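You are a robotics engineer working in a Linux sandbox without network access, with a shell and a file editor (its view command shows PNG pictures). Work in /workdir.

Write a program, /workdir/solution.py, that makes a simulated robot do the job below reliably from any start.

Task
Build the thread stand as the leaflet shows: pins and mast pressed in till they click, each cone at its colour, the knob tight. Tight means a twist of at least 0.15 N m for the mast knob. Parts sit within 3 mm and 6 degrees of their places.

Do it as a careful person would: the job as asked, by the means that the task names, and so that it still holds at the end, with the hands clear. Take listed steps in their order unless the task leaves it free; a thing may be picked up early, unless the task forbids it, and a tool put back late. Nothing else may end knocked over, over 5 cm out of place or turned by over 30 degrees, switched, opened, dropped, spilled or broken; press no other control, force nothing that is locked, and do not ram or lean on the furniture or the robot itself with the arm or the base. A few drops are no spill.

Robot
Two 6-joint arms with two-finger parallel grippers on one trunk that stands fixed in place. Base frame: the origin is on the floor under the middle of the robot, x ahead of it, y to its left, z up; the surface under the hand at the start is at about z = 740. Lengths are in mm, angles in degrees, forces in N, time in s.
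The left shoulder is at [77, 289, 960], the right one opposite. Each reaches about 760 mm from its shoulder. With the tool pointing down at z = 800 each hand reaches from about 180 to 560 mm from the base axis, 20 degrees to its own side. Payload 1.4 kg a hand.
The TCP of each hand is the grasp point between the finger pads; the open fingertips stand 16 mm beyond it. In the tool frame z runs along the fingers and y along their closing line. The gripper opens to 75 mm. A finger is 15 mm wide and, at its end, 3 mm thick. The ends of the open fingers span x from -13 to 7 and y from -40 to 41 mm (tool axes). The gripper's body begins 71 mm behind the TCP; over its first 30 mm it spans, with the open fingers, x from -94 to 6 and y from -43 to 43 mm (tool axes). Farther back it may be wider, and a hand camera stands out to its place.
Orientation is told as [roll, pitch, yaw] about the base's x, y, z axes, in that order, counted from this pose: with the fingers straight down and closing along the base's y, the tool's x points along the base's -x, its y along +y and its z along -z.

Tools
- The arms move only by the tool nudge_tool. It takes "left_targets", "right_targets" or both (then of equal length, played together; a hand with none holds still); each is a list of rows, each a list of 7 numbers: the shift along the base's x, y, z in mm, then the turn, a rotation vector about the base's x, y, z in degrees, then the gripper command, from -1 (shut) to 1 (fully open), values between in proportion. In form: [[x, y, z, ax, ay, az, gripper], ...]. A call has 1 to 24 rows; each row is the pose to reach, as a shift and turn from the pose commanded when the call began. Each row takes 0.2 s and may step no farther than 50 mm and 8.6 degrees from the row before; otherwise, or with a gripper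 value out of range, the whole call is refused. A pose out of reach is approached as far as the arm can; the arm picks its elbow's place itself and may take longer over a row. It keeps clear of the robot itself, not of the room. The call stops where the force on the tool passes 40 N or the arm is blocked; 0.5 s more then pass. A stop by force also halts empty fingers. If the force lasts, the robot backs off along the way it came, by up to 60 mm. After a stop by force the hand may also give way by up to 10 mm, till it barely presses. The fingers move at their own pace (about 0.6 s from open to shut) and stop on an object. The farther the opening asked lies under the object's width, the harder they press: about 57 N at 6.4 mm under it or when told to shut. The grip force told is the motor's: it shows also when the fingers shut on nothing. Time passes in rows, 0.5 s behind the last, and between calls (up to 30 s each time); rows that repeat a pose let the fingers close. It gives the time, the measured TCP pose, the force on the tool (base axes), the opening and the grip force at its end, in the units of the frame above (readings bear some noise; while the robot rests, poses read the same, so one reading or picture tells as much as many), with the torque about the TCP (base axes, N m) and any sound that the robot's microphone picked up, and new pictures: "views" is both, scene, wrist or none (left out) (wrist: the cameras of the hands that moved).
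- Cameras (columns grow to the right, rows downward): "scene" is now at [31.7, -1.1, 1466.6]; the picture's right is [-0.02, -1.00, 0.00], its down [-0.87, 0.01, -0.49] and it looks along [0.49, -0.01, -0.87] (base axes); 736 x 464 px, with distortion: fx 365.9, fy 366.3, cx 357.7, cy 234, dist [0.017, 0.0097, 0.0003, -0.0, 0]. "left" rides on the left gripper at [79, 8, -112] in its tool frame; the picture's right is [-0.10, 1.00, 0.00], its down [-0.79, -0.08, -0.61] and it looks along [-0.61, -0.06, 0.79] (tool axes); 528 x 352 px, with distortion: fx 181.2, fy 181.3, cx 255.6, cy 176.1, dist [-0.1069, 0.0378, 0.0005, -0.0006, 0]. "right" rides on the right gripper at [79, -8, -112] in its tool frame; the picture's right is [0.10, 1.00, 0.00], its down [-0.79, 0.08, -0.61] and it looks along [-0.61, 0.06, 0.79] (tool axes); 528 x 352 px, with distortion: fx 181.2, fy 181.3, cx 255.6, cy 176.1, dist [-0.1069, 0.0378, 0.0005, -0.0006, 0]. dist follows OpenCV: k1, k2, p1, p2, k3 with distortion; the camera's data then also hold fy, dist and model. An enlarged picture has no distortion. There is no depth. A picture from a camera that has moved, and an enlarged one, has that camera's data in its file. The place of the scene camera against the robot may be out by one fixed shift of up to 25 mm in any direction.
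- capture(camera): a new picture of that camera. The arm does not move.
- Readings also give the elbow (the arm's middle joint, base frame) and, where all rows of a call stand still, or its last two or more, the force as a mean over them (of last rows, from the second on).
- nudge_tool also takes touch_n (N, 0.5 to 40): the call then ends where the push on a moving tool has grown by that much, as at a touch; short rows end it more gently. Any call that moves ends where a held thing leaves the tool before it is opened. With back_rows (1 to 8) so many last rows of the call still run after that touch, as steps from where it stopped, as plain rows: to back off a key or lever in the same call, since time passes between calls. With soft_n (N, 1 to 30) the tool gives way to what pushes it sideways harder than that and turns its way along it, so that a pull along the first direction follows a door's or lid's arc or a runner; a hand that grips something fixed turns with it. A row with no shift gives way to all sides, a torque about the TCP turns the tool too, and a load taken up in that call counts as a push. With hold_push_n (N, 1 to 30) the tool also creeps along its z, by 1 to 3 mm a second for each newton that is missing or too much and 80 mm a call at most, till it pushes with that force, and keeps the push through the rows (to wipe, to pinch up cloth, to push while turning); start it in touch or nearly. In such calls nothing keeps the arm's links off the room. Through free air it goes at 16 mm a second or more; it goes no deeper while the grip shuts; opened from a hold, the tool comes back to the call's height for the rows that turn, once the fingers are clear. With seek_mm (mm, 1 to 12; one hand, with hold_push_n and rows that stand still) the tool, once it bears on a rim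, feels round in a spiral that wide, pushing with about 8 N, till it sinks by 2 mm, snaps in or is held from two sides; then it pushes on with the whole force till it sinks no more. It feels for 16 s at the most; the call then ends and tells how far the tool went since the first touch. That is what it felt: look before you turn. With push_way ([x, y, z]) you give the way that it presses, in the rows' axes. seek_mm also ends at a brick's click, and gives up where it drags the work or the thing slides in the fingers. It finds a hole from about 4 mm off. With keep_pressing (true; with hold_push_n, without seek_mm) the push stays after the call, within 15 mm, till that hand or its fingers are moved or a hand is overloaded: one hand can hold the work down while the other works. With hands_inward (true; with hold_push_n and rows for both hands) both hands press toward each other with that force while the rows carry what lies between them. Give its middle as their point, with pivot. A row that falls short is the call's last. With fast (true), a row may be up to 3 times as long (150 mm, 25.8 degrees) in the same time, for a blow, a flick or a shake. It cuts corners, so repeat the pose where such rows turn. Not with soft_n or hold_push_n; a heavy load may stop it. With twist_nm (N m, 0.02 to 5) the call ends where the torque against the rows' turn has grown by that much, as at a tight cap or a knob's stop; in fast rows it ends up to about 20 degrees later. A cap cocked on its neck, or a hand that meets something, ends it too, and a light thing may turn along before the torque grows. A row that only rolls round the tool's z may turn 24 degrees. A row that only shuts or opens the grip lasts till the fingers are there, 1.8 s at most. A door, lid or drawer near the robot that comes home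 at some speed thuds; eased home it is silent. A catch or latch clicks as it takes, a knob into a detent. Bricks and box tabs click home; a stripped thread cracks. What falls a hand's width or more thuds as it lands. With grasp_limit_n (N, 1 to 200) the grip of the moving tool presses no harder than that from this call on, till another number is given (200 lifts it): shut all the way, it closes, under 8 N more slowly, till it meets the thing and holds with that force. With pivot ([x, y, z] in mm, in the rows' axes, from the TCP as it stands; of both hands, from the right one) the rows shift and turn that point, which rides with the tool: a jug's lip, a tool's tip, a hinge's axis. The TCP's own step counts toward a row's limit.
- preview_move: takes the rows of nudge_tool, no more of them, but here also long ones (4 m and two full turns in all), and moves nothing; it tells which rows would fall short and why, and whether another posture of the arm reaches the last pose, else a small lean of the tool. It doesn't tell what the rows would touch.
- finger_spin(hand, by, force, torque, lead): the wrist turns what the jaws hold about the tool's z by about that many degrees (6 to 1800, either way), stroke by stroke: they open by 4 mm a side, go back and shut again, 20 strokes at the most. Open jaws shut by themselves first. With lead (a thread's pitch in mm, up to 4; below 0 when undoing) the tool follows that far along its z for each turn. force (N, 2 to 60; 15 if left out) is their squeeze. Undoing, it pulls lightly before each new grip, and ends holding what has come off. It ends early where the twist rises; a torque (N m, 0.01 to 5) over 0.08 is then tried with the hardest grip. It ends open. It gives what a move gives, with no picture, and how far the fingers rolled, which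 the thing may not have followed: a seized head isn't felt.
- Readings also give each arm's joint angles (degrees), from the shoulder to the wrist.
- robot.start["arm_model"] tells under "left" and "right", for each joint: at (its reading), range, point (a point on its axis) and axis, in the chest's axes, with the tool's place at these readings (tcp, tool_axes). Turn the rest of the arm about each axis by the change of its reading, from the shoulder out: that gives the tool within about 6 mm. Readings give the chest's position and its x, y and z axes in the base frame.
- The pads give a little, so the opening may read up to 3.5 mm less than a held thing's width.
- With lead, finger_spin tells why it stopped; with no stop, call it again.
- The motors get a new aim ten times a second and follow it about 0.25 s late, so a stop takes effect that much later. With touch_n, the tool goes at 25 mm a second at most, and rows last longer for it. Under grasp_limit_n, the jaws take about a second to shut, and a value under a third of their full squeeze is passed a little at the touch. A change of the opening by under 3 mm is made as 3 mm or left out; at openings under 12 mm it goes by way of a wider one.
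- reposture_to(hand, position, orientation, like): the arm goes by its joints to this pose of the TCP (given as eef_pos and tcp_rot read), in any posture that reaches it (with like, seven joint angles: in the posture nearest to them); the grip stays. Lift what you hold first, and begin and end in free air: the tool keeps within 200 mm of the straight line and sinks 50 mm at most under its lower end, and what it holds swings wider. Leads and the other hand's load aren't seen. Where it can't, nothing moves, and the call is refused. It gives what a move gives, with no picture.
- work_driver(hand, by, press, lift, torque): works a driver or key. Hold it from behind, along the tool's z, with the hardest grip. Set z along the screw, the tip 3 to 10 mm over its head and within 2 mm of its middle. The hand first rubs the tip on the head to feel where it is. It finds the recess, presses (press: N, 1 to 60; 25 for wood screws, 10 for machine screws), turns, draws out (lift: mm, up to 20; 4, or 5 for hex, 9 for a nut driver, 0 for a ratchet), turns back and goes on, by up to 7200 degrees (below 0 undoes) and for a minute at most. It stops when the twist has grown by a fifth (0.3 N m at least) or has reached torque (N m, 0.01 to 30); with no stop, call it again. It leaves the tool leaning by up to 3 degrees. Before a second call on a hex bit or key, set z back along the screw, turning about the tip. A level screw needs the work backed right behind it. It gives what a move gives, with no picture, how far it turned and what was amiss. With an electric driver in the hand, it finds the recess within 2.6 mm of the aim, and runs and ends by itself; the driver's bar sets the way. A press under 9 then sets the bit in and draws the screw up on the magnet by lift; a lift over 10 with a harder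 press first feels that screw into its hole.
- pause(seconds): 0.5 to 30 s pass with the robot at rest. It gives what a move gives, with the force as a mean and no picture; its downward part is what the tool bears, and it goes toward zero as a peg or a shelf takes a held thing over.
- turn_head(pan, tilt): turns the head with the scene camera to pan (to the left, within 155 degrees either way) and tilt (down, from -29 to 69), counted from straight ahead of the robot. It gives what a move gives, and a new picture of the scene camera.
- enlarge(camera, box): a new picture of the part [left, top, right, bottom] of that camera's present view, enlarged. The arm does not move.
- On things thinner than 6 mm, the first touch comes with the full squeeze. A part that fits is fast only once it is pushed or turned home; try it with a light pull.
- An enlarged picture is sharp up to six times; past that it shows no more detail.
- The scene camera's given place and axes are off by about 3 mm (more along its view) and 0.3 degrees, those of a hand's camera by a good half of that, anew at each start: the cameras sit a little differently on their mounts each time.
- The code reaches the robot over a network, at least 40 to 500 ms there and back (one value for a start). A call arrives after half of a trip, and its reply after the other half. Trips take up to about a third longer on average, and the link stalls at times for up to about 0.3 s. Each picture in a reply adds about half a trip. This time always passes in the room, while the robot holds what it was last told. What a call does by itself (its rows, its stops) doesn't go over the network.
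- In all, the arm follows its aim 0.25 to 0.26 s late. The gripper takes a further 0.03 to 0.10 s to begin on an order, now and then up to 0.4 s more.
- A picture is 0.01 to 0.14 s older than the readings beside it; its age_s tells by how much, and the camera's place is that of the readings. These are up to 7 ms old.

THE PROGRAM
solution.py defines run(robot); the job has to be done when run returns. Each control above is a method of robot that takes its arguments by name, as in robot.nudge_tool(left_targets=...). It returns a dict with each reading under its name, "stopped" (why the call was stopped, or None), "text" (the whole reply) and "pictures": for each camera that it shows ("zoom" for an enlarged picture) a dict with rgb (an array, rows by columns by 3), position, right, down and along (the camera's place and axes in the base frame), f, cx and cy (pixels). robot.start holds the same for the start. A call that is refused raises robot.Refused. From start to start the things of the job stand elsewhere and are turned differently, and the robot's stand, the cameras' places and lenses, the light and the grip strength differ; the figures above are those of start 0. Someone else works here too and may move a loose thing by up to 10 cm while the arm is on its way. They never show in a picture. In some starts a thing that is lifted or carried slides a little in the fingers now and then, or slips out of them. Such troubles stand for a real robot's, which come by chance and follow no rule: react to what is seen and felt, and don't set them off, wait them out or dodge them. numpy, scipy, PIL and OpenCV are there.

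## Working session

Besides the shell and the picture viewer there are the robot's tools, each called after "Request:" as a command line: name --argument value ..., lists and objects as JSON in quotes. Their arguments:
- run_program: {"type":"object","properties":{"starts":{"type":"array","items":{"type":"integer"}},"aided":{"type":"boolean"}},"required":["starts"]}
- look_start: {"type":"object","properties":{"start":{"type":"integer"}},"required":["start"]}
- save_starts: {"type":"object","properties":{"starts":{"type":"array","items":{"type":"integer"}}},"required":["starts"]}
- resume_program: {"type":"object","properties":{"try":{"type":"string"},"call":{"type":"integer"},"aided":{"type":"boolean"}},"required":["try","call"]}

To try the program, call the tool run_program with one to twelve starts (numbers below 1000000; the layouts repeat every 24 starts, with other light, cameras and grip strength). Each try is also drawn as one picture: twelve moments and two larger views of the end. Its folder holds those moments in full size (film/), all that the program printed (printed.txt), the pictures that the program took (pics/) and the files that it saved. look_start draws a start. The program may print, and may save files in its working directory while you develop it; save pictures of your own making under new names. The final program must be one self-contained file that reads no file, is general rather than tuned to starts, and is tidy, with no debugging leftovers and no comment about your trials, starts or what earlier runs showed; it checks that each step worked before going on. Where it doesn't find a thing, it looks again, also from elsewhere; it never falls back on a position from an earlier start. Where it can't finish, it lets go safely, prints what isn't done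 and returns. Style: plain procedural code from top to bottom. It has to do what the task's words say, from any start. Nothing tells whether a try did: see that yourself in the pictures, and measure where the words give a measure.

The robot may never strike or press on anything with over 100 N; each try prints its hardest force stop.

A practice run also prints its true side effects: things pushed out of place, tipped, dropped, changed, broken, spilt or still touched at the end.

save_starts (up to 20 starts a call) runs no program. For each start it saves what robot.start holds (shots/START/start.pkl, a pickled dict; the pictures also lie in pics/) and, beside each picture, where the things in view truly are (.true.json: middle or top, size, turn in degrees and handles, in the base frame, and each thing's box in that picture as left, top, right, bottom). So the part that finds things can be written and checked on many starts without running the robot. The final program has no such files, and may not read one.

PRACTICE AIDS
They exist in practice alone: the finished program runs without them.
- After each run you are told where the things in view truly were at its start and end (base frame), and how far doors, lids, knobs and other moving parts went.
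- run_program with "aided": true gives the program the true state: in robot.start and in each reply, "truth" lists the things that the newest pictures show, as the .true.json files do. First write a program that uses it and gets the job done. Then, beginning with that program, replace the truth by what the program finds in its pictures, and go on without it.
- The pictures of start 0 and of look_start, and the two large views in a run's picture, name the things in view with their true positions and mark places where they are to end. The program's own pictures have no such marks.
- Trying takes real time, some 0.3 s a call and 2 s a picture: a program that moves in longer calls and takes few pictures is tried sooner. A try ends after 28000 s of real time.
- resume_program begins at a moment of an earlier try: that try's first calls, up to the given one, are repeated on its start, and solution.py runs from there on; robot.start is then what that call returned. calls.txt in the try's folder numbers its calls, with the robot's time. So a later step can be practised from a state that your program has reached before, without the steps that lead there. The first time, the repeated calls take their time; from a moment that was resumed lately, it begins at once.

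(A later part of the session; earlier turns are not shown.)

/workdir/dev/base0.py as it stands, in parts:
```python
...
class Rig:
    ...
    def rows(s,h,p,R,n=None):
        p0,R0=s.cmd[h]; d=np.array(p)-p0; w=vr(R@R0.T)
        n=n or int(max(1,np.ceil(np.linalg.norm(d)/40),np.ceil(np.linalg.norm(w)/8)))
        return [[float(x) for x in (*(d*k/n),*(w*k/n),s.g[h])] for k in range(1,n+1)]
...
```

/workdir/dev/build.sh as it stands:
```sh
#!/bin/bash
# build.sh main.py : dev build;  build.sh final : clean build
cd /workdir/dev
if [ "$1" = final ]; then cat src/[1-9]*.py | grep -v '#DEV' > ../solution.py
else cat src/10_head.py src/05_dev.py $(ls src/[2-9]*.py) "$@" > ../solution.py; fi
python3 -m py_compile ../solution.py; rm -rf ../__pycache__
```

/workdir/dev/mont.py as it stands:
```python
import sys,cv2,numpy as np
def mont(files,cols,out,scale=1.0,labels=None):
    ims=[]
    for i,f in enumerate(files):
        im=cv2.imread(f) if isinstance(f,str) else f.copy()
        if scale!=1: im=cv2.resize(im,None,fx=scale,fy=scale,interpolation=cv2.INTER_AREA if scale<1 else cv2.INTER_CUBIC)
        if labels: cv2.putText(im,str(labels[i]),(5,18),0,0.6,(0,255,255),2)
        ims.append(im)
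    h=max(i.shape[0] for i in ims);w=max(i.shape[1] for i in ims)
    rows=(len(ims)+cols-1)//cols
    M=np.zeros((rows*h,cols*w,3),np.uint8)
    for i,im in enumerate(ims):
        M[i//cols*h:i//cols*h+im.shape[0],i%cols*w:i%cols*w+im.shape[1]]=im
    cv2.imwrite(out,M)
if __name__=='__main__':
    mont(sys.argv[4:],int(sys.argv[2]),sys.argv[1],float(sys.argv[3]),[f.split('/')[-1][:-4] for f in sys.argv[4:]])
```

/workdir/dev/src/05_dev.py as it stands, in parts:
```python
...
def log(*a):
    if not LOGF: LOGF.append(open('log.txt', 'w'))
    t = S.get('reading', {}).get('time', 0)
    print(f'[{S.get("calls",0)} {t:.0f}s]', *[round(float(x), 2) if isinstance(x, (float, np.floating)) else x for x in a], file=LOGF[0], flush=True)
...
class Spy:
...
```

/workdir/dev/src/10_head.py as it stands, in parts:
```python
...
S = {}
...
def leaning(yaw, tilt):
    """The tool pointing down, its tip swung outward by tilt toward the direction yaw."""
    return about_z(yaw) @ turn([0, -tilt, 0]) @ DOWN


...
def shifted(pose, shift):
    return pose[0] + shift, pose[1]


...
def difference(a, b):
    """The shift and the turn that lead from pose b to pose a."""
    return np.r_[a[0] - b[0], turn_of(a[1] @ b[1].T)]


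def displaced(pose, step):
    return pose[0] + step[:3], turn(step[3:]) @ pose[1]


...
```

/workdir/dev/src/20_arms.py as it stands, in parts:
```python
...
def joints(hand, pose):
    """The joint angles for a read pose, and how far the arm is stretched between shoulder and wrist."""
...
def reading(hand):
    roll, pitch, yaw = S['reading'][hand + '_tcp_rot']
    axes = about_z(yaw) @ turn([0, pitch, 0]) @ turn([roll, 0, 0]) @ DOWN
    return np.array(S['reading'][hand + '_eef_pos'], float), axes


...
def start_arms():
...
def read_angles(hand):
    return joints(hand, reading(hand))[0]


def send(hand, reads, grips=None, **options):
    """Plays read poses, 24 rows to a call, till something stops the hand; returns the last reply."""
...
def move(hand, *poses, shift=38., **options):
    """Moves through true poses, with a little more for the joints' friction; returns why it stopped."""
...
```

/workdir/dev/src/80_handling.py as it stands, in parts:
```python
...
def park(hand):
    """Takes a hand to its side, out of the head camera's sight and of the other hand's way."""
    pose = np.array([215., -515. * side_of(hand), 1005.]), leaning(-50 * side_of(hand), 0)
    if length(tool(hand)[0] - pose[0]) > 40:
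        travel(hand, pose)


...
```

```bash
cd /workdir; cat runs/016_start13/log.txt | cut -c1-230; ls runs/016_start13; cat dev/p1.py
```

```text
[248 396s] say inspect knob 0.96 0.69 [-2.2  0.6 -0.  -0.1  0.  -0. ]
[248 396s] ==== PLAN knob left 10.16 from [-123. -229.  -18.] up to [  0.   0. 156.] last grip [-4.6  4.6 20.7] tilt 23 margin 46 J [63. 59. 65. 34. 97. 16.] > tilt 23 margin 55 J [ 30.  33.  69.  65.  71. -59.] cpu 1
[248 396s] travel left 970 0 2.0 28
[251 408s] locate left [-1.   0.9 -1.8  0.   0.2  0.1] 0.75 74 
[252 408s] take knob [-1.2 -0.9  3.1 -0.4  0.1  0. ] 0.62 0
[253 411s] settle left 1 [-0.6 -0.1  0.3] [ 0.4  0.3 -0. ]
[255 414s] settle left 1 [0.6 0.4 0.3] [0.2 0.3 0.1]
[256 417s] shut left at [ 301.  -172.3  774.3] miss [-0.4 -0.1 -0.5 -0.2 -0.3 -0.1] F [0.2, 0.7, 3.9] T [0.0, -0.02, -0.03] w 23.7 g 16.3
[258 419s] yaws -28.0 140.0 172
[258 419s] travel left 970 0 2.0 14
[260 423s] locate left [-0.6  0.5 -0.3  0.2 -0.   0. ] 0.97 166 
[261 423s] held knob [-0.1 -1.9 -0.1  0.1 -0.1 -0. ] 0.65 w 23.7
[263 426s] locate left [-0.6 -0.1 -0.  -0.  -0.  -0.1] 0.97 179 
[264 426s] held knob [-0.1  0.4  0.2  0.1  0.1 -0. ] 0.64 w 23.7
[272 438s] settle left 8 [-1.7  1.2 -1.1] [0.2 0.4 0. ]
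[275 438s]   SAYS nudge_tool stopped in row 4 (left hand): the force on the tool changed by as much as was asked; the commanded pose now lies on the row's line, as far along as the tool got | 
[276 441s]   SAYS nudge_tool stopped in row 3 (left hand): the force on the tool changed by as much as was asked; the commanded pose now lies on the row's line, as far along as the tool got | 
[276 442s] left 5.45
[276 442s] down left at [425.4  55.5 950.9] miss [ 0.8 -1.4  5.5 -0.2 -0.6 -0.1] F [0.2, 1.0, 2.0] T [-0.06, 0.01, -0.01] w 23.7 g 16.8
[279 448s] stroke 0 left at [434.1  57.  949.3] miss [-1.  -1.6  3.9 -0.7  0.1  2.4] F [0.9, 0.1, 9.7] T [0.1, 0.23, 0.02] w 23.7 g 17.2
[282 451s] open left at [434.1  57.  950.5] miss [-1.  -1.6  5.1 -1.  -0.3  2.2] F [0.6, 0.9, -0.1] T [0.02, -0.03, 0.0] w 35.9 g 0.1
[286 460s] settle left 3 [ 0.3 -0.6  0.4] [-0.2 -0.  -0.2]
[287 460s] knob [1.2 0.  5.7] [ 0. -0.  1.] 0.5
[288 463s] shut left at [424.   57.2 950.4] miss [-0.6  0.3  5.   0.2  0.   0.1] F [-3.1, 1.1, -0.6] T [0.0, -0.03, 0.0] w 23.9 g 17.6
[289 467s] stroke 1 left at [435.5  58.8 949.6] miss [0.4 0.2 4.1 0.2 0.5 2.5] F [-3.7, 1.6, -0.4] T [0.04, 0.0, 0.03] w 23.9 g 17.2
[290 469s] open left at [433.9  58.9 947.8] miss [-1.2  0.3  2.3  0.4  0.8  1.9] F [2.2, -1.6, 0.9] T [0.01, 0.03, 0.04] w 35.9 g 0.1
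[293 476s] settle left 2 [0.1 0.5 0.4] [-0.2 -0.3  0. ]
[294 476s] knob [ 0.3 -0.9  5.8] [-0. -0.  1.] 0.55
[295 479s] shut left at [425.   56.8 950.6] miss [ 0.4 -0.1  5.2 -0.   0.2  0. ] F [-2.8, 2.0, -0.7] T [0.06, -0.06, 0.02] w 23.9 g 17.4
[296 483s] stroke 2 left at [434.1  58.5 949.5] miss [-1.  -0.   4.1 -0.2 -0.5  2.7] F [-1.9, 1.0, 2.5] T [0.05, 0.18, 0.06] w 24.2 g 17.2
[299 486s] open left at [432.6  59.5 948. ] miss [-2.4  0.9  2.5  0.1  0.1  2. ] F [-2.4, 1.7, -1.7] T [0.0, 0.01, 0.06] w 36.1 g 0.1
[301 491s] settle left 1 [-0.   0.3 -0.1] [-0.  -0.2  0. ]
[302 491s] knob [ 0.4 -1.6  4.9] [-0. -0.  1.] 0.58
[303 494s] shut left at [423.7  57.3 949.6] miss [-0.9  0.5  4.1  0.1  0.5 -0. ] F [-0.1, 0.7, 0.1] T [0.07, -0.05, 0.0] w 24.2 g 17.6
[304 498s] stroke 3 left at [435.4  59.9 949. ] miss [ 0.3  1.3  3.5  0.2 -0.   2.5] F [-3.1, 1.0, -0.2] T [0.15, 0.18, 0.06] w 24.2 g 17.3
[305 500s] open left at [434.6  59.7 948. ] miss [-0.4  1.2  2.5  0.   0.   1.8] F [1.7, -0.5, 0.3] T [0.01, -0.05, 0.02] w 36.1 g 0.1
[306 504s] settle left 0 [0.2 0.  0.8] [-0.1 -0.2  0.2]
[307 504s] knob [-0.1 -0.6  5.3] [-0. -0.  1.] 0.42
[308 507s] shut left at [422.7  57.6 948.7] miss [-1.9  0.8  3.2  0.3  0.4  0. ] F [-1.8, 1.0, -0.5] T [0.0, -0.04, -0.04] w 24.2 g 17.0
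[309 511s] stroke 4 left at [435.4  60.  948. ] miss [ 0.3  1.4  2.5  0.3 -0.2  2.6] F [-0.9, 1.7, 0.0] T [0.06, 0.19, 0.08] w 24.2 g 17.6
[312 514s] open left at [432.8  60.2 946.8] miss [-2.3  1.6  1.4  0.3  0.5  2.2] F [2.5, -0.6, 1.3] T [0.03, 0.01, 0.04] w 36.1 g 0.1
[315 521s] settle left 2 [ 0.2 -0.5  0.6] [-0.1  0.   0. ]
[316 521s] knob [1.3 0.2 4.9] [ 0. -0.  1.] 0.51
[317 524s] shut left at [424.6  57.3 950.7] miss [ 0.1  0.4  5.3 -0.1 -0.3  0.1] F [2.4, -1.5, 3.2] T [-0.02, 0.13, 0.0] w 23.7 g 17.0
[318 528s] stroke 5 left at [435.8  59.5 950.2] miss [0.7 0.9 4.7 0.2 0.5 2.8] F [-4.0, 2.6, -0.9] T [0.1, -0.04, 0.06] w 23.7 g 16.8
[319 529s] open left at [435.7  57.8 951.4] miss [ 0.6 -0.8  6.  -0.3  0.7  2.2] F [0.6, -1.3, 1.2] T [0.0, -0.03, 0.0] w 35.9 g 0.2
[321 535s] settle left 1 [-0.7  0.4 -0.8] [-0.   0.3 -0.2]
[322 535s] knob [ 0.7 -0.9  4.6] [-0. -0.  1.] 0.62
[323 538s] shut left at [425.5  56.4 952.2] miss [ 1.  -0.5  6.8 -0.  -0.3  0.3] F [1.6, -1.3, 0.5] T [-0.02, -0.02, 0.0] w 23.7 g 17.3
[324 542s] stroke 6 left at [434.4  58.  950.8] miss [-0.6 -0.5  5.4 -0.5  0.3  3.1] F [-2.4, 1.0, 0.7] T [0.1, 0.27, 0.06] w 23.7 g 17.2
[327 545s] open left at [434.1  59.2 950.9] miss [-1.   0.6  5.4 -0.3  0.5  2.2] F [-3.3, 1.0, -1.7] T [0.0, -0.01, 0.01] w 35.6 g 0.1
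[328 549s] settle left 0 [-0.  -0.1  0.3] [-0.2  0.1 -0.2]
[329 549s] knob [ 0.2 -0.8  4.2] [-0. -0.  1.] 0.55
[330 552s] shut left at [424.1  56.6 951. ] miss [-0.4 -0.3  5.5  0.2 -0.1  0.3] F [1.7, -0.8, 5.6] T [0.01, 0.12, -0.09] w 23.9 g 17.4
[331 556s] stroke 7 left at [435.1  58.8 950. ] miss [ 0.   0.3  4.6 -0.3  0.1  3. ] F [-1.9, 2.0, 1.8] T [0.03, 0.19, 0.04] w 23.9 g 17.7
[332 558s] open left at [434.8  59.  948.4] miss [-0.3  0.4  3.  -0.3  0.2  2.2] F [-3.8, 1.8, -0.5] T [0.03, -0.03, 0.01] w 36.1 g 0.2
[333 562s] settle left 0 [-0.9  0.3  0.5] [-0.1 -0.2 -0.3]
[334 562s] knob [ 0.4 -1.   3.5] [-0.  0.  1.] 0.59
[335 564s] travel left 1020 0 2.0 19
0248_inspect.jpg
0248_inspect.pkl
0248_survey.jpg
0248_survey.pkl
0252_take.jpg
0252_take.pkl
0261_held.jpg
0261_held.pkl
0264_held.jpg
0264_held.pkl
0273_over.jpg
0274_overS.jpg
0277_down.jpg
0278_downS.jpg
0280_turned.jpg
0281_turnedS.jpg
0287_free.jpg
0294_free.jpg
0297_turned.jpg
0298_turnedS.jpg
0302_free.jpg
0307_free.jpg
0310_turned.jpg
0311_turnedS.jpg
0316_free.jpg
0322_free.jpg
0325_turned.jpg
0326_turnedS.jpg
0329_free.jpg
0334_free.jpg
0337_end.pkl
0338_endS.jpg
calls.txt
film
film.png
log.txt
pics
printed.txt
solution.py
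trace.pkl
from off import *
import json,time
def world(n):
    load_start(n); T={}
    for c in ('scene','left','right'):
        for t in json.load(open(f'/workdir/shots/{n}/pics/000_{c}.true.json'))['things']: T[(t['name'],tuple(t['centre']))]=t
    b=[t for t in T.values() if 'bar' in t['name']][0]['centre']; S['base']=(np.array([b[0]+170,b[1]-10,769.]),EYE3); S['labels']=('yellow','green','red','blue')
    S['fixed']=[dict(kind='mat',pose=on_base(-70,0,TABLE-DECK)),dict(kind='cleats',pose=on_base(-9.5,0,MAT-DECK)),dict(kind='base',pose=on_base(-9.5,0,MAT-DECK)),
      dict(kind='plate',pose=(np.array([2,0,743.]),EYE3)),dict(kind='rack',pose=on_base(55,-280,-18)),dict(kind='block',pose=on_base(-190,-310,-18)),dict(kind='leaflet',pose=(on_base(140,0,-29)[0],turn([0,30,0])))]
    P=[dict(kind='pin',pose=on_base(55,-212.5-45*k,-18)) for k in range(4)]+[dict(kind='mast',pose=on_base(-190,-310,-18)),dict(kind='bar',pose=on_base(-170,10,-10))]
    P+=[dict(kind='disc',pose=on_base(x,y,-10)) for x in(-195,-110) for y in(240,325)]
    for t in T.values():
        k=t['name'].split()[-1]
        if k in('cone','holder'):
            c=np.array(t['centre']); p=dict(kind=k)
            if k=='cone': p['colour']=t['name'].split()[0]
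            if t['tilt']>30:
                yaw=(t['yaw']+90 if k=='holder' else heading(c-S['base'][0]-[60,325,0])*.5)
                p['pose']=resting_pose(k,about_z(yaw)@turn(RESTS[k][1]),np.r_[c[:2],TABLE])
            else: p['pose']=(np.r_[c[:2],t['foot_top_z'][0]],EYE3)
            P.append(p)
    P.append(dict(kind='knob',pose=on_base(-110,-185,-18)))
    S['parts']=P
def desc(m):
    def one(t):
        a=joints_for(m['hand'],t)[0]; return f"t{np.degrees(np.arccos(-t[1][2,2])):.0f}m{reach_margin(m['hand'],t):.0f}"
    return f"{m['hand'][0].upper()}{m['cost']:.0f}({one(m['take'])}>{one(m['give'])}{'' if m['last'] else ' via' if m['place'][1][2,2]>.9 else ' LAY'})"
if __name__=='__main__':
  for n in map(int,sys.argv[1:]):
    world(n); t0=time.time(); print('==',n,S['base'][0])
    for kind,z,ys in (('pin',-12,PIN_HOLES),('disc',0,PIN_HOLES[::-1]),('holder',4.8,PIN_HOLES),('cone',4.8,PIN_HOLES[::-1]),('mast',-12,(0,)),('bar',148.3,(0,)),('knob',162,(0,))):
        ys=list(ys); o=[]; cnt=0
        while ys and cnt<14:
            cnt+=1; best=None
            for rank,y in enumerate(ys if kind=='cone' else ys[:1]):
                for p in sorted(S['parts'],key=lambda p:not is_upright(p)):
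                    if p['kind']==kind and not p.get('done') and (kind!='cone' or p['colour']==S['labels'][PIN_HOLES.index(y)]):
                        m=plan(p,on_base(0,y,z),best['rank']-1.5*rank if best else np.inf)
                        if m: best=dict(m,y=y,rank=m['cost']+1.5*rank)
            if not best: o.append('FAIL'); y=ys.pop(0); continue
            o.append(f"{best['y']:.0f}"+desc(best)); best['thing']['pose']=best['place']
            if best['last']: best['thing']['done']=True; ys.remove(best['y'])
        print('  ',kind,' '.join(o),f'[{time.time()-t0:.0f}s]')
```

```bash
cd /workdir; python3 dev/mont.py /tmp/a.png 2 1.0 runs/014_start13/0043_held.jpg runs/014_start13/0228_held.jpg runs/016_start13/0294_free.jpg runs/016_start13/0297_turned.jpg; ls runs/014_start13 | head -100 | tr '\n' ' '
```

```text
0009_survey.jpg 0009_survey.pkl 0025_inspect.jpg 0025_inspect.pkl 0026_inspect.jpg 0026_inspect.pkl 0027_inspect.jpg 0027_inspect.pkl 0028_inspect.jpg 0028_inspect.pkl 0028_survey.jpg 0028_survey.pkl 0031_take.jpg 0031_take.pkl 0043_held.jpg 0043_held.pkl 0046_held.jpg 0046_held.pkl 0060_put.jpg 0066_inspect.jpg 0066_inspect.pkl 0066_survey.jpg 0066_survey.pkl 0068_inspect.jpg 0068_inspect.pkl 0069_inspect.jpg 0069_inspect.pkl 0070_inspect.jpg 0070_inspect.pkl 0071_inspect.jpg 0071_inspect.pkl 0071_survey.jpg 0071_survey.pkl 0073_nolocate.jpg 0074_take.jpg 0074_take.pkl 0084_held.jpg 0084_held.pkl 0087_held.jpg 0087_held.pkl 0091_put.jpg 0096_inspect.jpg 0096_inspect.pkl 0096_survey.jpg 0096_survey.pkl 0098_inspect.jpg 0098_inspect.pkl 0099_inspect.jpg 0099_inspect.pkl 0100_inspect.jpg 0100_inspect.pkl 0101_inspect.jpg 0101_inspect.pkl 0101_survey.jpg 0101_survey.pkl 0105_take.jpg 0105_take.pkl 0114_held.jpg 0114_held.pkl 0117_held.jpg 0117_held.pkl 0122_put.jpg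 0127_inspect.jpg 0127_inspect.pkl 0127_survey.jpg 0127_survey.pkl 0129_inspect.jpg 0129_inspect.pkl 0130_inspect.jpg 0130_inspect.pkl 0131_inspect.jpg 0131_inspect.pkl 0132_inspect.jpg 0132_inspect.pkl 0132_survey.jpg 0132_survey.pkl 0135_take.jpg 0135_take.pkl 0150_held.jpg 0150_held.pkl 0153_held.jpg 0153_held.pkl 0161_put.jpg 0166_inspect.jpg 0166_inspect.pkl 0166_survey.jpg 0166_survey.pkl 0168_inspect.jpg 0168_inspect.pkl 0168_survey.jpg 0168_survey.pkl 0172_take.jpg 0172_take.pkl 0181_held.jpg 0181_held.pkl 0184_held.jpg 0184_held.pkl 0197_put.jpg 0203_inspect.jpg 0203_inspect.pkl 
```

View /tmp/a.png

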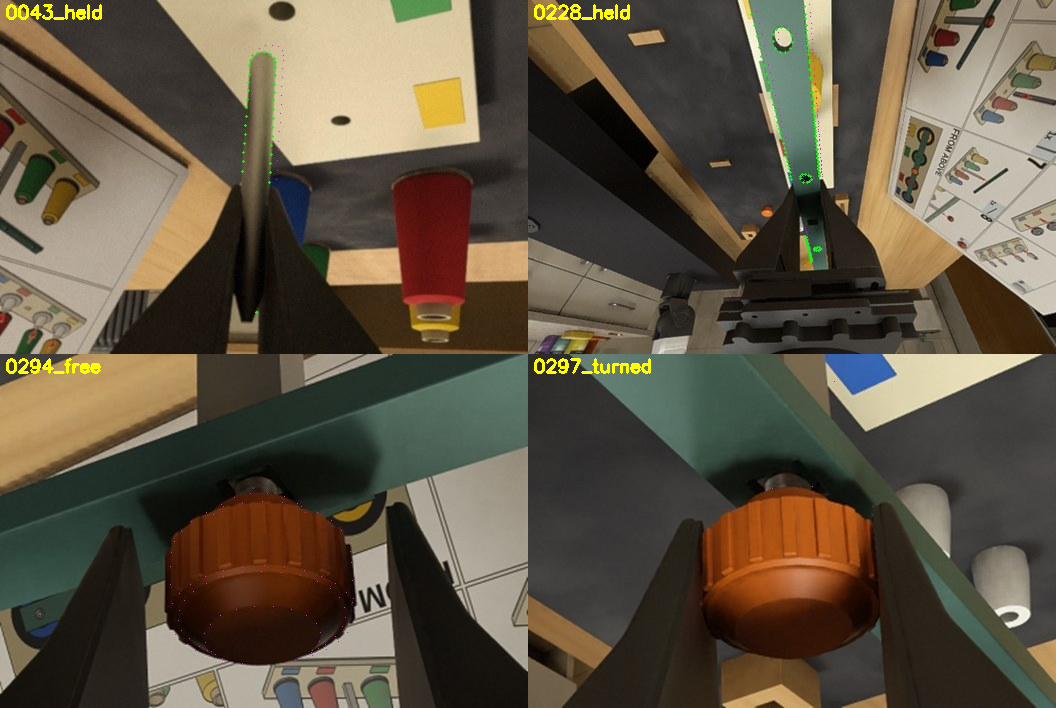

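View /workdir/start0/pics/000_scene.png

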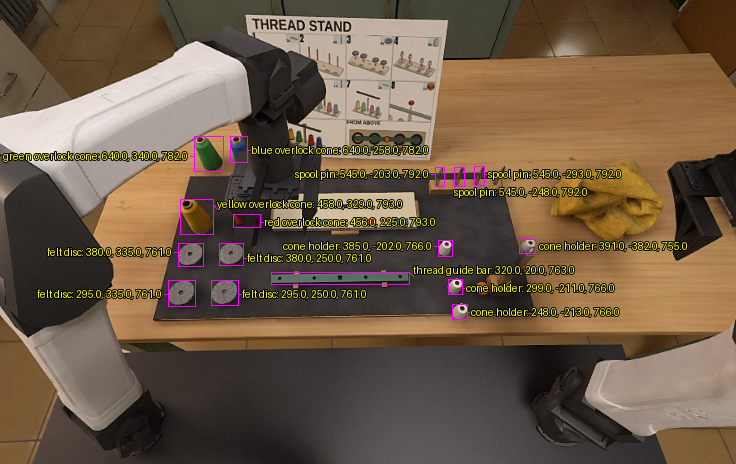

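```bash
cd /workdir/dev; cat > t9.py <<'EOF'
from off import *
np.set_printoptions(precision=2, suppress=True, linewidth=250, floatmode='fixed', sign=' ')
def load(run):
    out=[]; f=open(f'/workdir/runs/{run}/trace.pkl','rb')
    while True:
        try: out.append(pickle.load(f))
        except EOFError: return out
if __name__=='__main__':
  T=load(sys.argv[1]); lo,hi=int(sys.argv[2]),int(sys.argv[3]); prev=None
  for n,kw,r,cm in T:
    h='left' if 'left_targets' in kw else 'right'; S[h]=dict(shoulder=cm[h][1]); rows=np.array(kw[h+'_targets'])
    S['reading']=r; q=read_angles(h); c=joints(h,displaced(cm[h][0],rows[-1,:6]))[0]; c0=joints(h,cm[h][0])[0]
    if lo<=n<=hi and prev is not None:
        print(n,f"{r['time']:.1f}",len(rows),'S' if r['stopped'] else ' ','dc',(c-c0)[:4],'dq',(q-prev)[:4],'lead',c-q, 'F',np.array(r[h+'_force']))
    prev=q
EOF
python3 t9.py 016_start13 250 335
```

```text
250 408.2 18   dc [ 26.33  13.16  19.95 -38.47] dq [ 26.03  14.31  18.46 -38.02] lead [ 0.29  0.36 -0.48  0.36 -0.02 -0.11] F [ 0.50 -1.00  0.60]
253 410.7 3   dc [ 0.42 -0.66 -0.13 -0.36] dq [ 0.37 -0.21  0.14 -0.34] lead [ 0.10 -0.18 -0.39  0.34 -0.04 -0.01] F [-0.50  0.00 -0.50]
254 412.9 6   dc [-0.03  2.89  0.87 -3.32] dq [ 0.34  2.02  0.81 -3.13] lead [-0.32  0.67 -0.06  0.03 -0.31  0.05] F [-2.00  1.90 -0.30]
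255 414.4 3   dc [-0.27  0.12  0.58 -0.03] dq [-0.18  0.08  0.61 -0.25] lead [-0.14  0.31 -0.08  0.25 -0.05  0.02] F [-0.30  0.40  0.50]
256 416.6 2   dc [ 0.00  0.00  0.00  0.00] dq [-0.04 -0.03  0.10 -0.08] lead [-0.01  0.30 -0.11  0.24 -0.02  0.05] F [ 0.20  0.70  3.90]
257 417.6 1   dc [ 0.01 -0.94 -0.25  0.89] dq [-0.08 -0.12 -0.48  0.48] lead [ 0.08 -0.52  0.12  0.65  0.06 -0.00] F [ 1.70 -3.00 -1.80]
258 418.9 2   dc [-0.08 -1.62 -1.88  3.38] dq [-0.01 -1.90 -1.50  2.90] lead [ 0.01 -0.23 -0.26  1.13 -0.08 -0.02] F [ 1.00 -3.10 -1.80]
259 423.0 16   dc [-28.98 -29.03   9.22  19.04] dq [-28.81 -28.47   8.16  20.31] lead [-0.15 -0.80  0.80 -0.14 -0.57 -0.70] F [ 1.60 -1.90  2.00]
262 425.7 4   dc [-0.45 -0.60  4.86 -3.95] dq [-0.35 -0.67  4.83 -3.78] lead [-0.15 -0.21  0.14 -0.31 -0.74 -0.56] F [ 2.90 -2.10  0.70]
265 428.2 3   dc [-0.07  0.57  0.20  0.31] dq [-0.18  0.08  0.59 -0.13] lead [ 0.05  0.29 -0.27  0.13 -0.10 -0.07] F [ 1.30 -1.60  1.20]
266 429.7 3   dc [ 0.17 -0.50 -0.25 -0.08] dq [ 0.02 -0.11 -0.52 -0.10] lead [ 0.16 -0.12  0.15  0.10  0.04  0.05] F [-0.70  1.00 -0.50]
267 431.1 3   dc [ 0.10  0.04  0.44 -0.07] dq [ 0.18 -0.29  0.92  0.09] lead [-0.03  0.19 -0.42 -0.09 -0.04 -0.05] F [ 2.30 -2.30  0.00]
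268 432.6 3   dc [-0.10  0.52 -0.65  0.06] dq [-0.10 -0.02 -0.20 -0.10] lead [-0.00  0.63 -0.56  0.10  0.03  0.03] F [-2.20  1.40 -1.70]
269 434.0 3   dc [ 0.05  0.29 -0.34 -0.06] dq [-0.03  0.38 -0.63  0.03] lead [ 0.07  0.18  0.17 -0.03  0.07  0.05] F [-3.30  1.30 -1.60]
270 435.4 3   dc [-0.00 -0.55  0.31  0.02] dq [ 0.00 -0.04 -0.21  0.07] lead [ 0.04 -0.30  0.59 -0.07 -0.08 -0.08] F [ 0.20 -0.30 -0.50]
271 436.9 3   dc [ 0.05  0.25  0.41  0.04] dq [-0.07 -0.05  0.85 -0.09] lead [ 0.16  0.03 -0.32  0.09  0.08  0.00] F [ 0.80 -1.30  0.50]
272 438.4 3   dc [ 0.09  0.00 -0.34 -0.06] dq [ 0.12  0.22 -0.88  0.04] lead [ 0.02 -0.20  0.41 -0.04 -0.04  0.03] F [-2.30  2.50 -0.60]
275 441.0 4 S dc [-0.07  0.15  2.91 -2.99] dq [ 0.07 -0.29  2.18 -2.08] lead [-0.12  0.31  0.85 -0.94 -0.21  0.05] F [-1.60  1.10 -2.00]
276 442.5 3 S dc [-0.14  0.55  0.85 -0.94] dq [ 0.02 -0.01  0.03 -0.02] lead [-0.16  0.55  0.82 -0.92 -0.45 -0.08] F [ 0.20  1.00  2.00]
279 448.0 17   dc [ -4.43  13.54 -21.35  29.55] dq [ -4.40  12.97 -21.44  29.11] lead [-0.03  0.57  0.09  0.44  0.10 -0.97] F [ 0.90  0.10  9.70]
282 451.3 2   dc [ 0.00  0.00  0.00  0.00] dq [-0.03 -0.51  0.61 -0.46] lead [ 0.01  1.09 -0.52  0.90  0.20 -0.71] F [ 0.60  0.90 -0.10]
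283 455.8 18   dc [  4.35 -13.03  20.76 -28.21] dq [  4.50 -12.15  20.40 -27.80] lead [-0.15  0.21 -0.17  0.49  0.35  0.48] F [-3.20  1.30 -0.10]
284 457.2 3   dc [-0.14 -0.39 -0.06 -0.49] dq [-0.25  0.05 -0.46  0.11] lead [ 0.06 -0.23  0.28 -0.11 -0.03 -0.11] F [-1.40  0.20 -0.10]
285 458.7 3   dc [ 0.13  0.02  0.29  0.07] dq [ 0.18 -0.15  0.81 -0.04] lead [-0.03 -0.02 -0.40  0.04 -0.02  0.05] F [-0.40 -0.90  0.10]
286 460.1 3   dc [-0.09  0.43 -0.48 -0.03] dq [-0.12  0.04 -0.34 -0.01] lead [ 0.02  0.33 -0.27  0.01  0.00 -0.05] F [-3.20  2.30 -1.20]
288 462.9 2   dc [ 0.00  0.00  0.00  0.00] dq [ 0.05 -0.02  0.06 -0.04] lead [-0.05  0.29 -0.18  0.05  0.02  0.01] F [-3.10  1.10 -0.60]
289 467.3 17   dc [ -4.31  13.16 -21.85  29.53] dq [ -4.40  13.89 -23.14  29.89] lead [ 0.04 -0.43  1.11 -0.30 -0.47 -1.07] F [-3.70  1.60 -0.40]
290 468.7 2   dc [ 0.00  0.00  0.00  0.00] dq [ 0.08  0.14  0.16  0.30] lead [-0.03 -0.58  0.96 -0.61 -0.43 -0.45] F [ 2.20 -1.60  0.90]
291 473.3 18   dc [  4.35 -13.17  21.79 -29.10] dq [  4.31 -13.83  22.55 -30.29] lead [ 0.00  0.08  0.20  0.58  0.45  0.64] F [-2.20  1.40 -1.00]
292 474.7 3   dc [-0.02 -0.58  0.38 -0.52] dq [-0.04  0.13 -0.46  0.52] lead [ 0.02 -0.62  0.96 -0.52  0.08 -0.16] F [-0.20  0.90 -0.60]
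293 476.2 3   dc [-0.04  0.07  0.32  0.34] dq [ 0.05  0.06  0.26 -0.00] lead [-0.08 -0.26  0.18  0.00 -0.02  0.01] F [-1.30  0.80 -1.30]
295 478.8 2   dc [ 0.00  0.00  0.00  0.00] dq [-0.16 -0.11  0.16 -0.20] lead [ 0.11 -0.11 -0.04  0.20  0.19  0.07] F [-2.80  2.00 -0.70]
296 483.1 17   dc [ -4.31  13.29 -21.51  29.16] dq [ -4.07  11.82 -19.63  27.29] lead [-0.14  1.35 -1.92  2.07 -0.63 -1.38] F [-1.90  1.00  2.50]
299 485.5 2   dc [ 0.00  0.00  0.00  0.00] dq [-0.04  0.44 -0.39  0.89] lead [-0.10  0.92 -1.52  1.18 -0.56 -0.62] F [-2.40  1.70 -1.70]
300 489.9 18   dc [  4.35 -13.17  21.79 -29.10] dq [  4.09 -12.65  20.75 -28.18] lead [ 0.15  0.40 -0.48  0.26  0.61  0.63] F [-1.30  1.60 -0.60]
301 491.4 3   dc [ 0.08  0.29 -0.62 -0.26] dq [ 0.10  0.36 -0.76  0.09] lead [ 0.03  0.21  0.02 -0.09 -0.00 -0.06] F [-1.30  1.20  0.10]
303 494.0 2   dc [ 0.00  0.00  0.00  0.00] dq [-0.04  0.02  0.24  0.03] lead [ 0.08  0.20 -0.27 -0.09  0.08 -0.03] F [-0.10  0.70  0.10]
304 498.2 17   dc [ -4.33  12.98 -21.48  29.33] dq [ -4.33  12.78 -21.31  28.41] lead [ 0.08  0.41 -0.44  0.84 -0.69 -1.01] F [-3.10  1.00 -0.20]
305 499.7 2   dc [ 0.00  0.00  0.00  0.00] dq [ 0.01 -0.06  0.33 -0.00] lead [ 0.06  0.46 -0.77  0.84 -0.55 -0.28] F [ 1.70 -0.50  0.30]
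306 504.1 18   dc [  4.35 -13.17  21.79 -29.10] dq [  4.38 -12.82  21.05 -28.66] lead [ 0.03  0.12 -0.03  0.40  0.58  0.73] F [-1.00  1.60 -1.40]
308 506.7 2   dc [ 0.00  0.00  0.00  0.00] dq [ 0.05 -0.09  0.41  0.02] lead [-0.02  0.21 -0.44  0.38  0.39  0.29] F [-1.80  1.00 -0.50]
309 511.0 17   dc [ -4.35  13.17 -21.79  29.10] dq [ -4.38  12.78 -21.26  28.18] lead [ 0.01  0.59 -0.97  1.30 -0.90 -1.11] F [-0.90  1.70  0.00]
312 513.5 2   dc [ 0.00  0.00  0.00  0.00] dq [ 0.01  0.16  0.01  0.60] lead [-0.00  0.43 -0.98  0.70 -0.55 -0.75] F [ 2.50 -0.60  1.30]
313 517.9 18   dc [  4.35 -13.17  21.79 -29.10] dq [  4.24 -13.07  21.31 -29.02] lead [ 0.10  0.34 -0.50  0.62  0.47  0.70] F [-1.30  1.00 -0.20]
314 519.4 3   dc [ 0.09 -0.18 -0.28 -0.52] dq [ 0.29 -0.05  0.03 -0.07] lead [-0.15  0.14 -0.43  0.07 -0.05 -0.07] F [-1.50  1.90 -1.50]
315 520.8 3   dc [-0.18  0.02 -0.25 -0.04] dq [-0.25  0.01 -0.10 -0.02] lead [ 0.02  0.12 -0.26  0.02  0.06 -0.03] F [-0.90  1.10 -1.10]
317 523.6 2   dc [ 0.00  0.00  0.00  0.00] dq [ 0.02 -0.21  0.27 -0.34] lead [-0.03  0.33 -0.39  0.35 -0.07 -0.11] F [ 2.40 -1.50  3.20]
318 527.8 17   dc [ -4.27  13.43 -22.09  29.80] dq [ -4.44  14.27 -23.85  30.67] lead [ 0.14 -0.50  1.37 -0.52 -0.47 -1.25] F [-4.00  2.60 -0.90]
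319 529.3 2   dc [ 0.00  0.00  0.00  0.00] dq [ 0.00  0.33 -0.82  0.63] lead [ 0.14 -0.84  2.20 -1.15  0.05 -0.56] F [ 0.60 -1.30  1.20]
320 533.7 18   dc [  4.35 -13.17  21.79 -29.10] dq [  4.53 -14.09  23.50 -30.71] lead [-0.04  0.08  0.48  0.46  0.21  0.44] F [-3.90  2.10 -0.50]
321 535.2 3   dc [ 0.06 -0.51  0.54 -0.46] dq [-0.00 -0.24  0.54 -0.19] lead [ 0.02 -0.19  0.13  0.19 -0.02 -0.10] F [ 1.40 -2.80  0.90]
323 538.0 2   dc [ 0.00  0.00  0.00  0.00] dq [-0.04  0.05 -0.19  0.12] lead [ 0.06 -0.27  0.31  0.00  0.06 -0.11] F [ 1.60 -1.30  0.50]
324 542.2 17   dc [ -4.40  13.70 -21.97  29.63] dq [ -4.41  12.91 -21.38  28.77] lead [ 0.06  0.53 -0.27  0.85 -0.02 -1.71] F [-2.40  1.00  0.70]
327 544.7 2   dc [ 0.00  0.00  0.00  0.00] dq [-0.13  0.38 -0.66  0.98] lead [ 0.19  0.15  0.38 -0.13  0.04 -0.58] F [-3.30  1.00 -1.70]
328 549.2 18   dc [  4.35 -13.17  21.79 -29.10] dq [  4.58 -13.23  22.28 -29.73] lead [-0.04  0.22 -0.10  0.49  0.20  0.40] F [-2.20  1.50 -1.00]
330 551.8 2   dc [ 0.00  0.00  0.00  0.00] dq [ 0.05 -0.04 -0.04  0.08] lead [-0.09  0.25 -0.07  0.42  0.20  0.18] F [ 1.70 -0.80  5.60]
331 556.0 17   dc [ -4.35  13.17 -21.79  29.10] dq [ -4.55  12.85 -21.35  28.48] lead [ 0.12  0.57 -0.51  1.04 -0.21 -1.47] F [-1.90  2.00  1.80]
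332 557.5 2   dc [ 0.00  0.00  0.00  0.00] dq [-0.02  0.17  0.08  0.16] lead [ 0.13  0.40 -0.58  0.88 -0.17 -0.65] F [-3.80  1.80 -0.50]
333 561.9 18   dc [  4.35 -13.17  21.79 -29.10] dq [  4.41 -12.59  20.73 -28.37] lead [ 0.07 -0.18  0.48  0.14  0.40  0.30] F [ 1.90  0.20  1.20]
335 563.7 2   dc [-0.05  0.77 -7.54  7.36] dq [-0.00  0.10 -6.78  6.86] lead [ 0.00  0.49 -0.64  0.64  0.14 -0.01] F [-2.90  1.60 -1.80]
```

```bash
cd /workdir/dev; cat > x6.py <<'EOF'
def run(robot):
    np.set_printoptions(precision=2, suppress=True, linewidth=250, floatmode='fixed', sign=' ')
    S.clear(); S.update(robot=robot, reading=robot.start, fixed=[], parts=[], grey={}, heard=''); S['robot'] = Spy(robot)
    start_arms(); h = 'left'; park('right')
    goal = (np.array([470., 60, 960]), leaning(-30, 30)); move(h, goal, rest=3)
    def step(d, n, tag):
        p0 = reading(h); q0 = read_angles(h); c = S[h]['command']
        send(h, [shifted(c, np.array(d, float))] * n)
        log(tag, n, np.array(d, float), 'moved', difference(reading(h), p0), 'lead', difference(S[h]['command'], reading(h)), 'J', joints(h, S[h]['command'])[0] - read_angles(h))
    for k in range(6): step([0, 0, 0], 1, 'still')
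    for k in range(3): step([0, 0, 0], 8, 'still')
    for k in range(3):
        p0 = reading(h); S['reading'] = robot.pause(seconds=1); log('pause', difference(reading(h), p0))
    for k in range(8): step([.5, 0, 0], 1, 'x')
    for k in range(8): step([-.5, 0, 0], 1, 'x')
    for k in range(6): step([0, .5, 0], 1, 'y')
    for k in range(6): step([0, 0, -1], 1, 'z')
    for k in range(4):
        step([0, 0, 15], 2, 'up'); step([0, 0, -15], 2, 'down')
EOF
./build.sh x6.py
```

```text
(no output)
```

Request:
run_program --starts '[13]'

```text
start 13: the program ran to its end; ended at 64 s after 50 calls; force stops 0; side effects: none; picture: runs/017_start13/film.png
truly, at the start (base frame, mm): felt disc middle [330.0, 385.0, 761.0], turned -90.0 degrees; cone holder middle [375.0, -168.0, 766.0], turned -86.0 degrees; yellow overlock cone middle [425.0, 403.0, 793.0], turned 90.0 degrees; felt disc middle [330.0, 300.0, 761.0], turned -90.0 degrees; cone holder middle [298.0, -116.0, 766.0], turned -33.0 degrees; green overlock cone middle [541.0, 420.0, 793.0], turned -57.0 degrees; felt disc middle [245.0, 385.0, 761.0], turned -90.0 degrees; cone holder middle [334.0, -267.0, 766.0], turned 99.0 degrees; red overlock cone middle [415.0, 300.0, 793.0], turned -90.0 degrees; felt disc middle [245.0, 300.0, 761.0], turned -90.0 degrees; cone holder middle [387.0, -229.0, 766.0], turned 3.0 degrees; blue overlock cone middle [512.0, 278.0, 793.0], turned -163.0 degrees; thread guide bar middle [270.0, 70.0, 763.0], turned -90.0 degrees; spool pin middle [495.0, -152.0, 792.0], turned -90.0 degrees; spool pin middle [495.0, -197.0, 792.0], turned -90.0 degrees; spool pin middle [495.0, -242.0, 792.0], turned -90.0 degrees
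truly, at the end (base frame, mm): felt disc middle [330.0, 385.0, 761.0], turned -90.0 degrees; cone holder middle [375.0, -168.0, 766.0], turned -86.0 degrees; yellow overlock cone middle [425.0, 403.0, 793.0], turned 90.0 degrees; felt disc middle [330.0, 300.0, 761.0], turned -90.0 degrees; cone holder middle [298.0, -116.0, 766.0], turned -33.0 degrees; green overlock cone middle [541.0, 420.0, 793.0], turned -57.0 degrees; felt disc middle [245.0, 385.0, 761.0], turned -90.0 degrees; cone holder middle [334.0, -267.0, 766.0], turned 99.0 degrees; red overlock cone middle [415.0, 300.0, 793.0], turned -90.0 degrees; felt disc middle [245.0, 300.0, 761.0], turned -90.0 degrees; cone holder middle [387.0, -229.0, 766.0], turned 3.0 degrees; blue overlock cone middle [512.0, 278.0, 793.0], turned -163.0 degrees; thread guide bar middle [270.0, 70.0, 763.0], turned -90.0 degrees; spool pin middle [495.0, -152.0, 792.0], turned -90.0 degrees; spool pin middle [495.0, -197.0, 792.0], turned -90.0 degrees; spool pin middle [495.0, -242.0, 792.0], turned -90.0 degrees
```

```bash
cd /workdir; cat runs/017_start13/log.txt
```

```text
[0 0s] travel right 0 0 5.0 9
[3 7s] still 1 [ 0.00  0.00  0.00] moved [ 0.30 -0.30  0.10 -0.05 -0.09  0.00] lead [ 3.58 -1.49  0.82  0.32 -0.73 -0.21] J [ 0.15  0.47 -0.73 -0.21  0.52 -0.37]
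[4 8s] still 1 [ 0.00  0.00  0.00] moved [ 0.00  0.00  0.00  0.00  0.00  0.00] lead [ 3.58 -1.49  0.82  0.32 -0.73 -0.21] J [ 0.15  0.47 -0.73 -0.21  0.52 -0.37]
[5 9s] still 1 [ 0.00  0.00  0.00] moved [ 0.00  0.00 -0.10  0.00  0.00  0.00] lead [ 3.58 -1.49  0.92  0.32 -0.73 -0.21] J [ 0.15  0.47 -0.75 -0.19  0.52 -0.37]
[6 10s] still 1 [ 0.00  0.00  0.00] moved [ 0.00  0.00  0.00  0.00  0.00 -0.10] lead [ 3.58 -1.49  0.92  0.32 -0.73 -0.11] J [ 0.16  0.47 -0.75 -0.19  0.58 -0.28]
[7 11s] still 1 [ 0.00  0.00  0.00] moved [ 0.00  0.00  0.00  0.00  0.00  0.00] lead [ 3.58 -1.49  0.92  0.32 -0.73 -0.11] J [ 0.16  0.47 -0.75 -0.19  0.58 -0.28]
[8 12s] still 1 [ 0.00  0.00  0.00] moved [ 0.00  0.00 -0.10  0.00  0.00  0.00] lead [ 3.58 -1.49  1.02  0.32 -0.73 -0.11] J [ 0.16  0.47 -0.77 -0.17  0.58 -0.28]
[9 14s] still 8 [ 0.00  0.00  0.00] moved [ 0.00  0.00 -0.10  0.00  0.00  0.00] lead [ 3.58 -1.49  1.12  0.32 -0.73 -0.11] J [ 0.16  0.47 -0.79 -0.15  0.58 -0.28]
[10 17s] still 8 [ 0.00  0.00  0.00] moved [ 0.10  0.00  0.00  0.07 -0.04  0.05] lead [ 3.48 -1.49  1.12  0.24 -0.68 -0.17] J [ 0.13  0.45 -0.76 -0.16  0.46 -0.31]
[11 19s] still 8 [ 0.00  0.00  0.00] moved [ 0.00  0.00 -0.10  0.00  0.00  0.00] lead [ 3.48 -1.49  1.22  0.24 -0.68 -0.17] J [ 0.13  0.45 -0.78 -0.13  0.46 -0.31]
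[11 21s] pause [ 0.00  0.00 -0.10  0.00  0.00  0.00]
[11 23s] pause [ 0.00  0.00  0.00  0.00  0.00  0.00]
[11 25s] pause [ 0.10  0.00  0.00  0.00  0.00  0.00]
[12 26s] x 1 [ 0.50  0.00  0.00] moved [ 0.30  0.60  0.10  0.00  0.00  0.00] lead [ 3.58 -2.09  1.22  0.24 -0.68 -0.17] J [ 0.20  0.54 -0.92 -0.09  0.49 -0.25]
[13 27s] x 1 [ 0.50  0.00  0.00] moved [ 1.60 -1.80  1.50 -0.20 -0.35  0.00] lead [ 2.48 -0.29 -0.28  0.44 -0.34 -0.16] J [ 0.06  0.49 -0.63  0.07  0.43 -0.37]
[14 28s] x 1 [ 0.50  0.00  0.00] moved [ 0.30 -0.10 -0.20  0.00  0.00  0.00] lead [ 2.68 -0.19 -0.08  0.44 -0.34 -0.16] J [ 0.04  0.52 -0.72  0.13  0.41 -0.39]
[15 29s] x 1 [ 0.50  0.00  0.00] moved [ 1.60  0.10 -0.20  0.00  0.00  0.00] lead [ 1.58 -0.29  0.12  0.44 -0.34 -0.16] J [ 0.12  0.30 -0.45  0.08  0.46 -0.31]
[16 30s] x 1 [ 0.50  0.00  0.00] moved [ 0.60 -0.40  0.10 -0.05 -0.09 -0.00] lead [ 1.48  0.11  0.02  0.49 -0.25 -0.16] J [ 0.08  0.33 -0.50  0.20  0.44 -0.35]
[17 31s] x 1 [ 0.50  0.00  0.00] moved [ 0.30  0.50  0.00  0.00  0.00  0.00] lead [ 1.68 -0.39  0.02  0.49 -0.25 -0.16] J [ 0.13  0.43 -0.65  0.25  0.46 -0.31]
[18 32s] x 1 [ 0.50  0.00  0.00] moved [ 1.10 -0.90  0.10 -0.05 -0.09 -0.00] lead [ 1.08  0.51 -0.08  0.54 -0.16 -0.16] J [ 0.06  0.29 -0.46  0.29  0.43 -0.36]
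[19 33s] x 1 [ 0.50  0.00  0.00] moved [ 0.40 -0.20  0.20  0.07 -0.04  0.05] lead [ 1.18  0.71 -0.28  0.47 -0.12 -0.21] J [-0.00  0.29 -0.41  0.25  0.29 -0.42]
[20 34s] x 1 [-0.50  0.00  0.00] moved [ 0.00  0.00  0.00  0.00  0.00  0.00] lead [ 0.68  0.71 -0.28  0.47 -0.12 -0.21] J [ 0.03  0.18 -0.25  0.20  0.31 -0.39]
[21 35s] x 1 [-0.50  0.00  0.00] moved [ 0.10 -0.10  0.10 -0.05 -0.09 -0.00] lead [ 0.08  0.81 -0.38  0.52 -0.03 -0.21] J [ 0.06  0.14 -0.20  0.29  0.32 -0.37]
[22 36s] x 1 [-0.50  0.00  0.00] moved [ 0.10 -0.30  0.20  0.00 -0.00 -0.10] lead [-0.52  1.11 -0.58  0.52 -0.03 -0.11] J [ 0.07 -0.02  0.09  0.16  0.38 -0.27]
[23 37s] x 1 [-0.50  0.00  0.00] moved [ 0.00  0.00  0.00  0.00  0.00  0.00] lead [-1.02  1.11 -0.58  0.52 -0.03 -0.11] J [ 0.11 -0.12  0.24  0.11  0.40 -0.24]
[24 38s] x 1 [-0.50  0.00  0.00] moved [-1.40  0.30 -1.30  0.15  0.26 -0.00] lead [-0.12  0.81  0.72  0.37 -0.29 -0.11] J [ 0.08 -0.19  0.15 -0.03  0.39 -0.26]
[25 40s] x 1 [-0.50  0.00  0.00] moved [-0.10  0.10  0.00  0.00  0.00  0.00] lead [-0.52  0.71  0.72  0.37 -0.29 -0.11] J [ 0.12 -0.27  0.26 -0.06  0.40 -0.23]
[26 41s] x 1 [-0.50  0.00  0.00] moved [ 0.00  0.00 -0.10  0.00  0.00  0.00] lead [-1.02  0.71  0.82  0.37 -0.29 -0.11] J [ 0.15 -0.37  0.39 -0.09  0.42 -0.20]
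[27 42s] x 1 [-0.50  0.00  0.00] moved [-2.20 -0.20 -1.90  0.15  0.26 -0.10] lead [ 0.68  0.91  2.72  0.22 -0.55 -0.01] J [ 0.03 -0.34  0.01 -0.04  0.41 -0.22]
[28 43s] y 1 [ 0.00  0.50  0.00] moved [-0.10  0.00  0.00  0.05  0.09 -0.00] lead [ 0.78  1.41  2.72  0.16 -0.64 -0.02] J [-0.04 -0.48  0.25 -0.24  0.38 -0.28]
[29 44s] y 1 [ 0.00  0.50  0.00] moved [ 0.00  0.30 -0.20  0.00  0.00  0.00] lead [ 0.78  1.61  2.92  0.16 -0.64 -0.02] J [-0.06 -0.50  0.24 -0.21  0.36 -0.30]
[30 45s] y 1 [ 0.00  0.50  0.00] moved [ 0.30  0.40  0.40 -0.05 -0.09  0.00] lead [ 0.48  1.71  2.52  0.22 -0.55 -0.01] J [-0.05 -0.48  0.26 -0.15  0.37 -0.29]
[31 46s] y 1 [ 0.00  0.50  0.00] moved [-0.40  1.30  0.00  0.05  0.09  0.10] lead [ 0.88  0.91  2.52  0.17 -0.64 -0.12] J [ 0.00 -0.39  0.17 -0.25  0.35 -0.33]
[32 47s] y 1 [ 0.00  0.50  0.00] moved [ 0.00  0.00  0.00  0.00  0.00  0.00] lead [ 0.88  1.41  2.52  0.17 -0.64 -0.12] J [-0.05 -0.45  0.26 -0.27  0.32 -0.38]
[33 48s] y 1 [ 0.00  0.50  0.00] moved [-0.10  0.00  0.00  0.00  0.00  0.00] lead [ 0.98  1.91  2.52  0.17 -0.64 -0.12] J [-0.12 -0.49  0.31 -0.29  0.28 -0.44]
[34 49s] z 1 [ 0.00  0.00 -1.00] moved [-1.10  0.80 -1.40  0.15  0.26  0.00] lead [ 2.08  1.11  2.92  0.01 -0.90 -0.12] J [-0.10 -0.46  0.27 -0.58  0.29 -0.42]
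[35 50s] z 1 [ 0.00  0.00 -1.00] moved [-0.10  0.30 -0.20 -0.05 -0.09 -0.00] lead [ 2.18  0.81  2.12  0.06 -0.81 -0.12] J [-0.07 -0.30  0.18 -0.56  0.31 -0.39]
[36 51s] z 1 [ 0.00  0.00 -1.00] moved [-0.20  0.50 -1.30  0.05  0.09  0.10] lead [ 2.38  0.31  2.42  0.01 -0.90 -0.22] J [-0.04 -0.30  0.14 -0.62  0.27 -0.45]
[37 52s] z 1 [ 0.00  0.00 -1.00] moved [ 0.40 -0.70 -0.10 -0.05 -0.09 -0.10] lead [ 1.98  1.01  1.52  0.06 -0.81 -0.12] J [-0.08 -0.36  0.41 -0.72  0.30 -0.40]
[38 53s] z 1 [ 0.00  0.00 -1.00] moved [ 0.00  0.30 -0.50  0.00  0.00  0.00] lead [ 1.98  0.71  1.02  0.06 -0.81 -0.12] J [-0.05 -0.32  0.46 -0.82  0.32 -0.37]
[39 54s] z 1 [ 0.00  0.00 -1.00] moved [-1.40  0.20 -3.10  0.10  0.17  0.00] lead [ 3.38  0.51  3.12 -0.04 -0.98 -0.12] J [-0.12 -0.22 -0.10 -0.55  0.28 -0.43]
[40 55s] up 2 [  0.00   0.00  15.00] moved [ 2.70 -0.80 14.80 -0.45 -0.78 -0.00] lead [ 0.68  1.31  3.32  0.42 -0.21 -0.11] J [-0.03  0.02 -0.78  0.80  0.33 -0.36]
[41 57s] down 2 [  0.00   0.00 -15.00] moved [ -3.50   1.20 -13.70   0.40   0.69   0.00] lead [ 4.18  0.11  2.02  0.01 -0.90 -0.12] J [-0.13  0.10 -0.35 -0.52  0.28 -0.44]
[42 58s] up 2 [  0.00   0.00  15.00] moved [ 3.10 -1.00 14.70 -0.40 -0.69 -0.00] lead [ 1.08  1.11  2.32  0.42 -0.21 -0.11] J [-0.03  0.13 -0.72  0.62  0.33 -0.36]
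[43 59s] down 2 [  0.00   0.00 -15.00] moved [ -3.10   2.00 -14.00   0.40   0.69   0.00] lead [ 4.18 -0.89  1.32  0.01 -0.90 -0.12] J [-0.01  0.23 -0.38 -0.62  0.34 -0.34]
[44 60s] up 2 [  0.00   0.00  15.00] moved [ 2.70 -3.40 15.10 -0.45 -0.78 -0.10] lead [ 1.48  2.51  1.22  0.47 -0.12 -0.01] J [-0.21  0.14 -0.52  0.51  0.29 -0.43]
[45 62s] down 2 [  0.00   0.00 -15.00] moved [ -2.10   2.30 -12.80   0.35   0.60   0.10] lead [ 3.58  0.21 -0.98  0.11 -0.72 -0.12] J [-0.10  0.19  0.14 -0.90  0.29 -0.42]
[46 63s] up 2 [  0.00   0.00  15.00] moved [ 4.00 -2.10 16.00 -0.50 -0.86 -0.00] lead [-0.42  2.31 -1.98  0.62  0.14 -0.11] J [-0.07  0.04  0.24  0.14  0.31 -0.39]
[47 64s] down 2 [  0.00   0.00 -15.00] moved [ -2.90   1.90 -15.10   0.45   0.78   0.00] lead [ 2.48  0.41 -1.88  0.17 -0.64 -0.12] J [-0.05  0.04  0.53 -1.04  0.32 -0.37]
```

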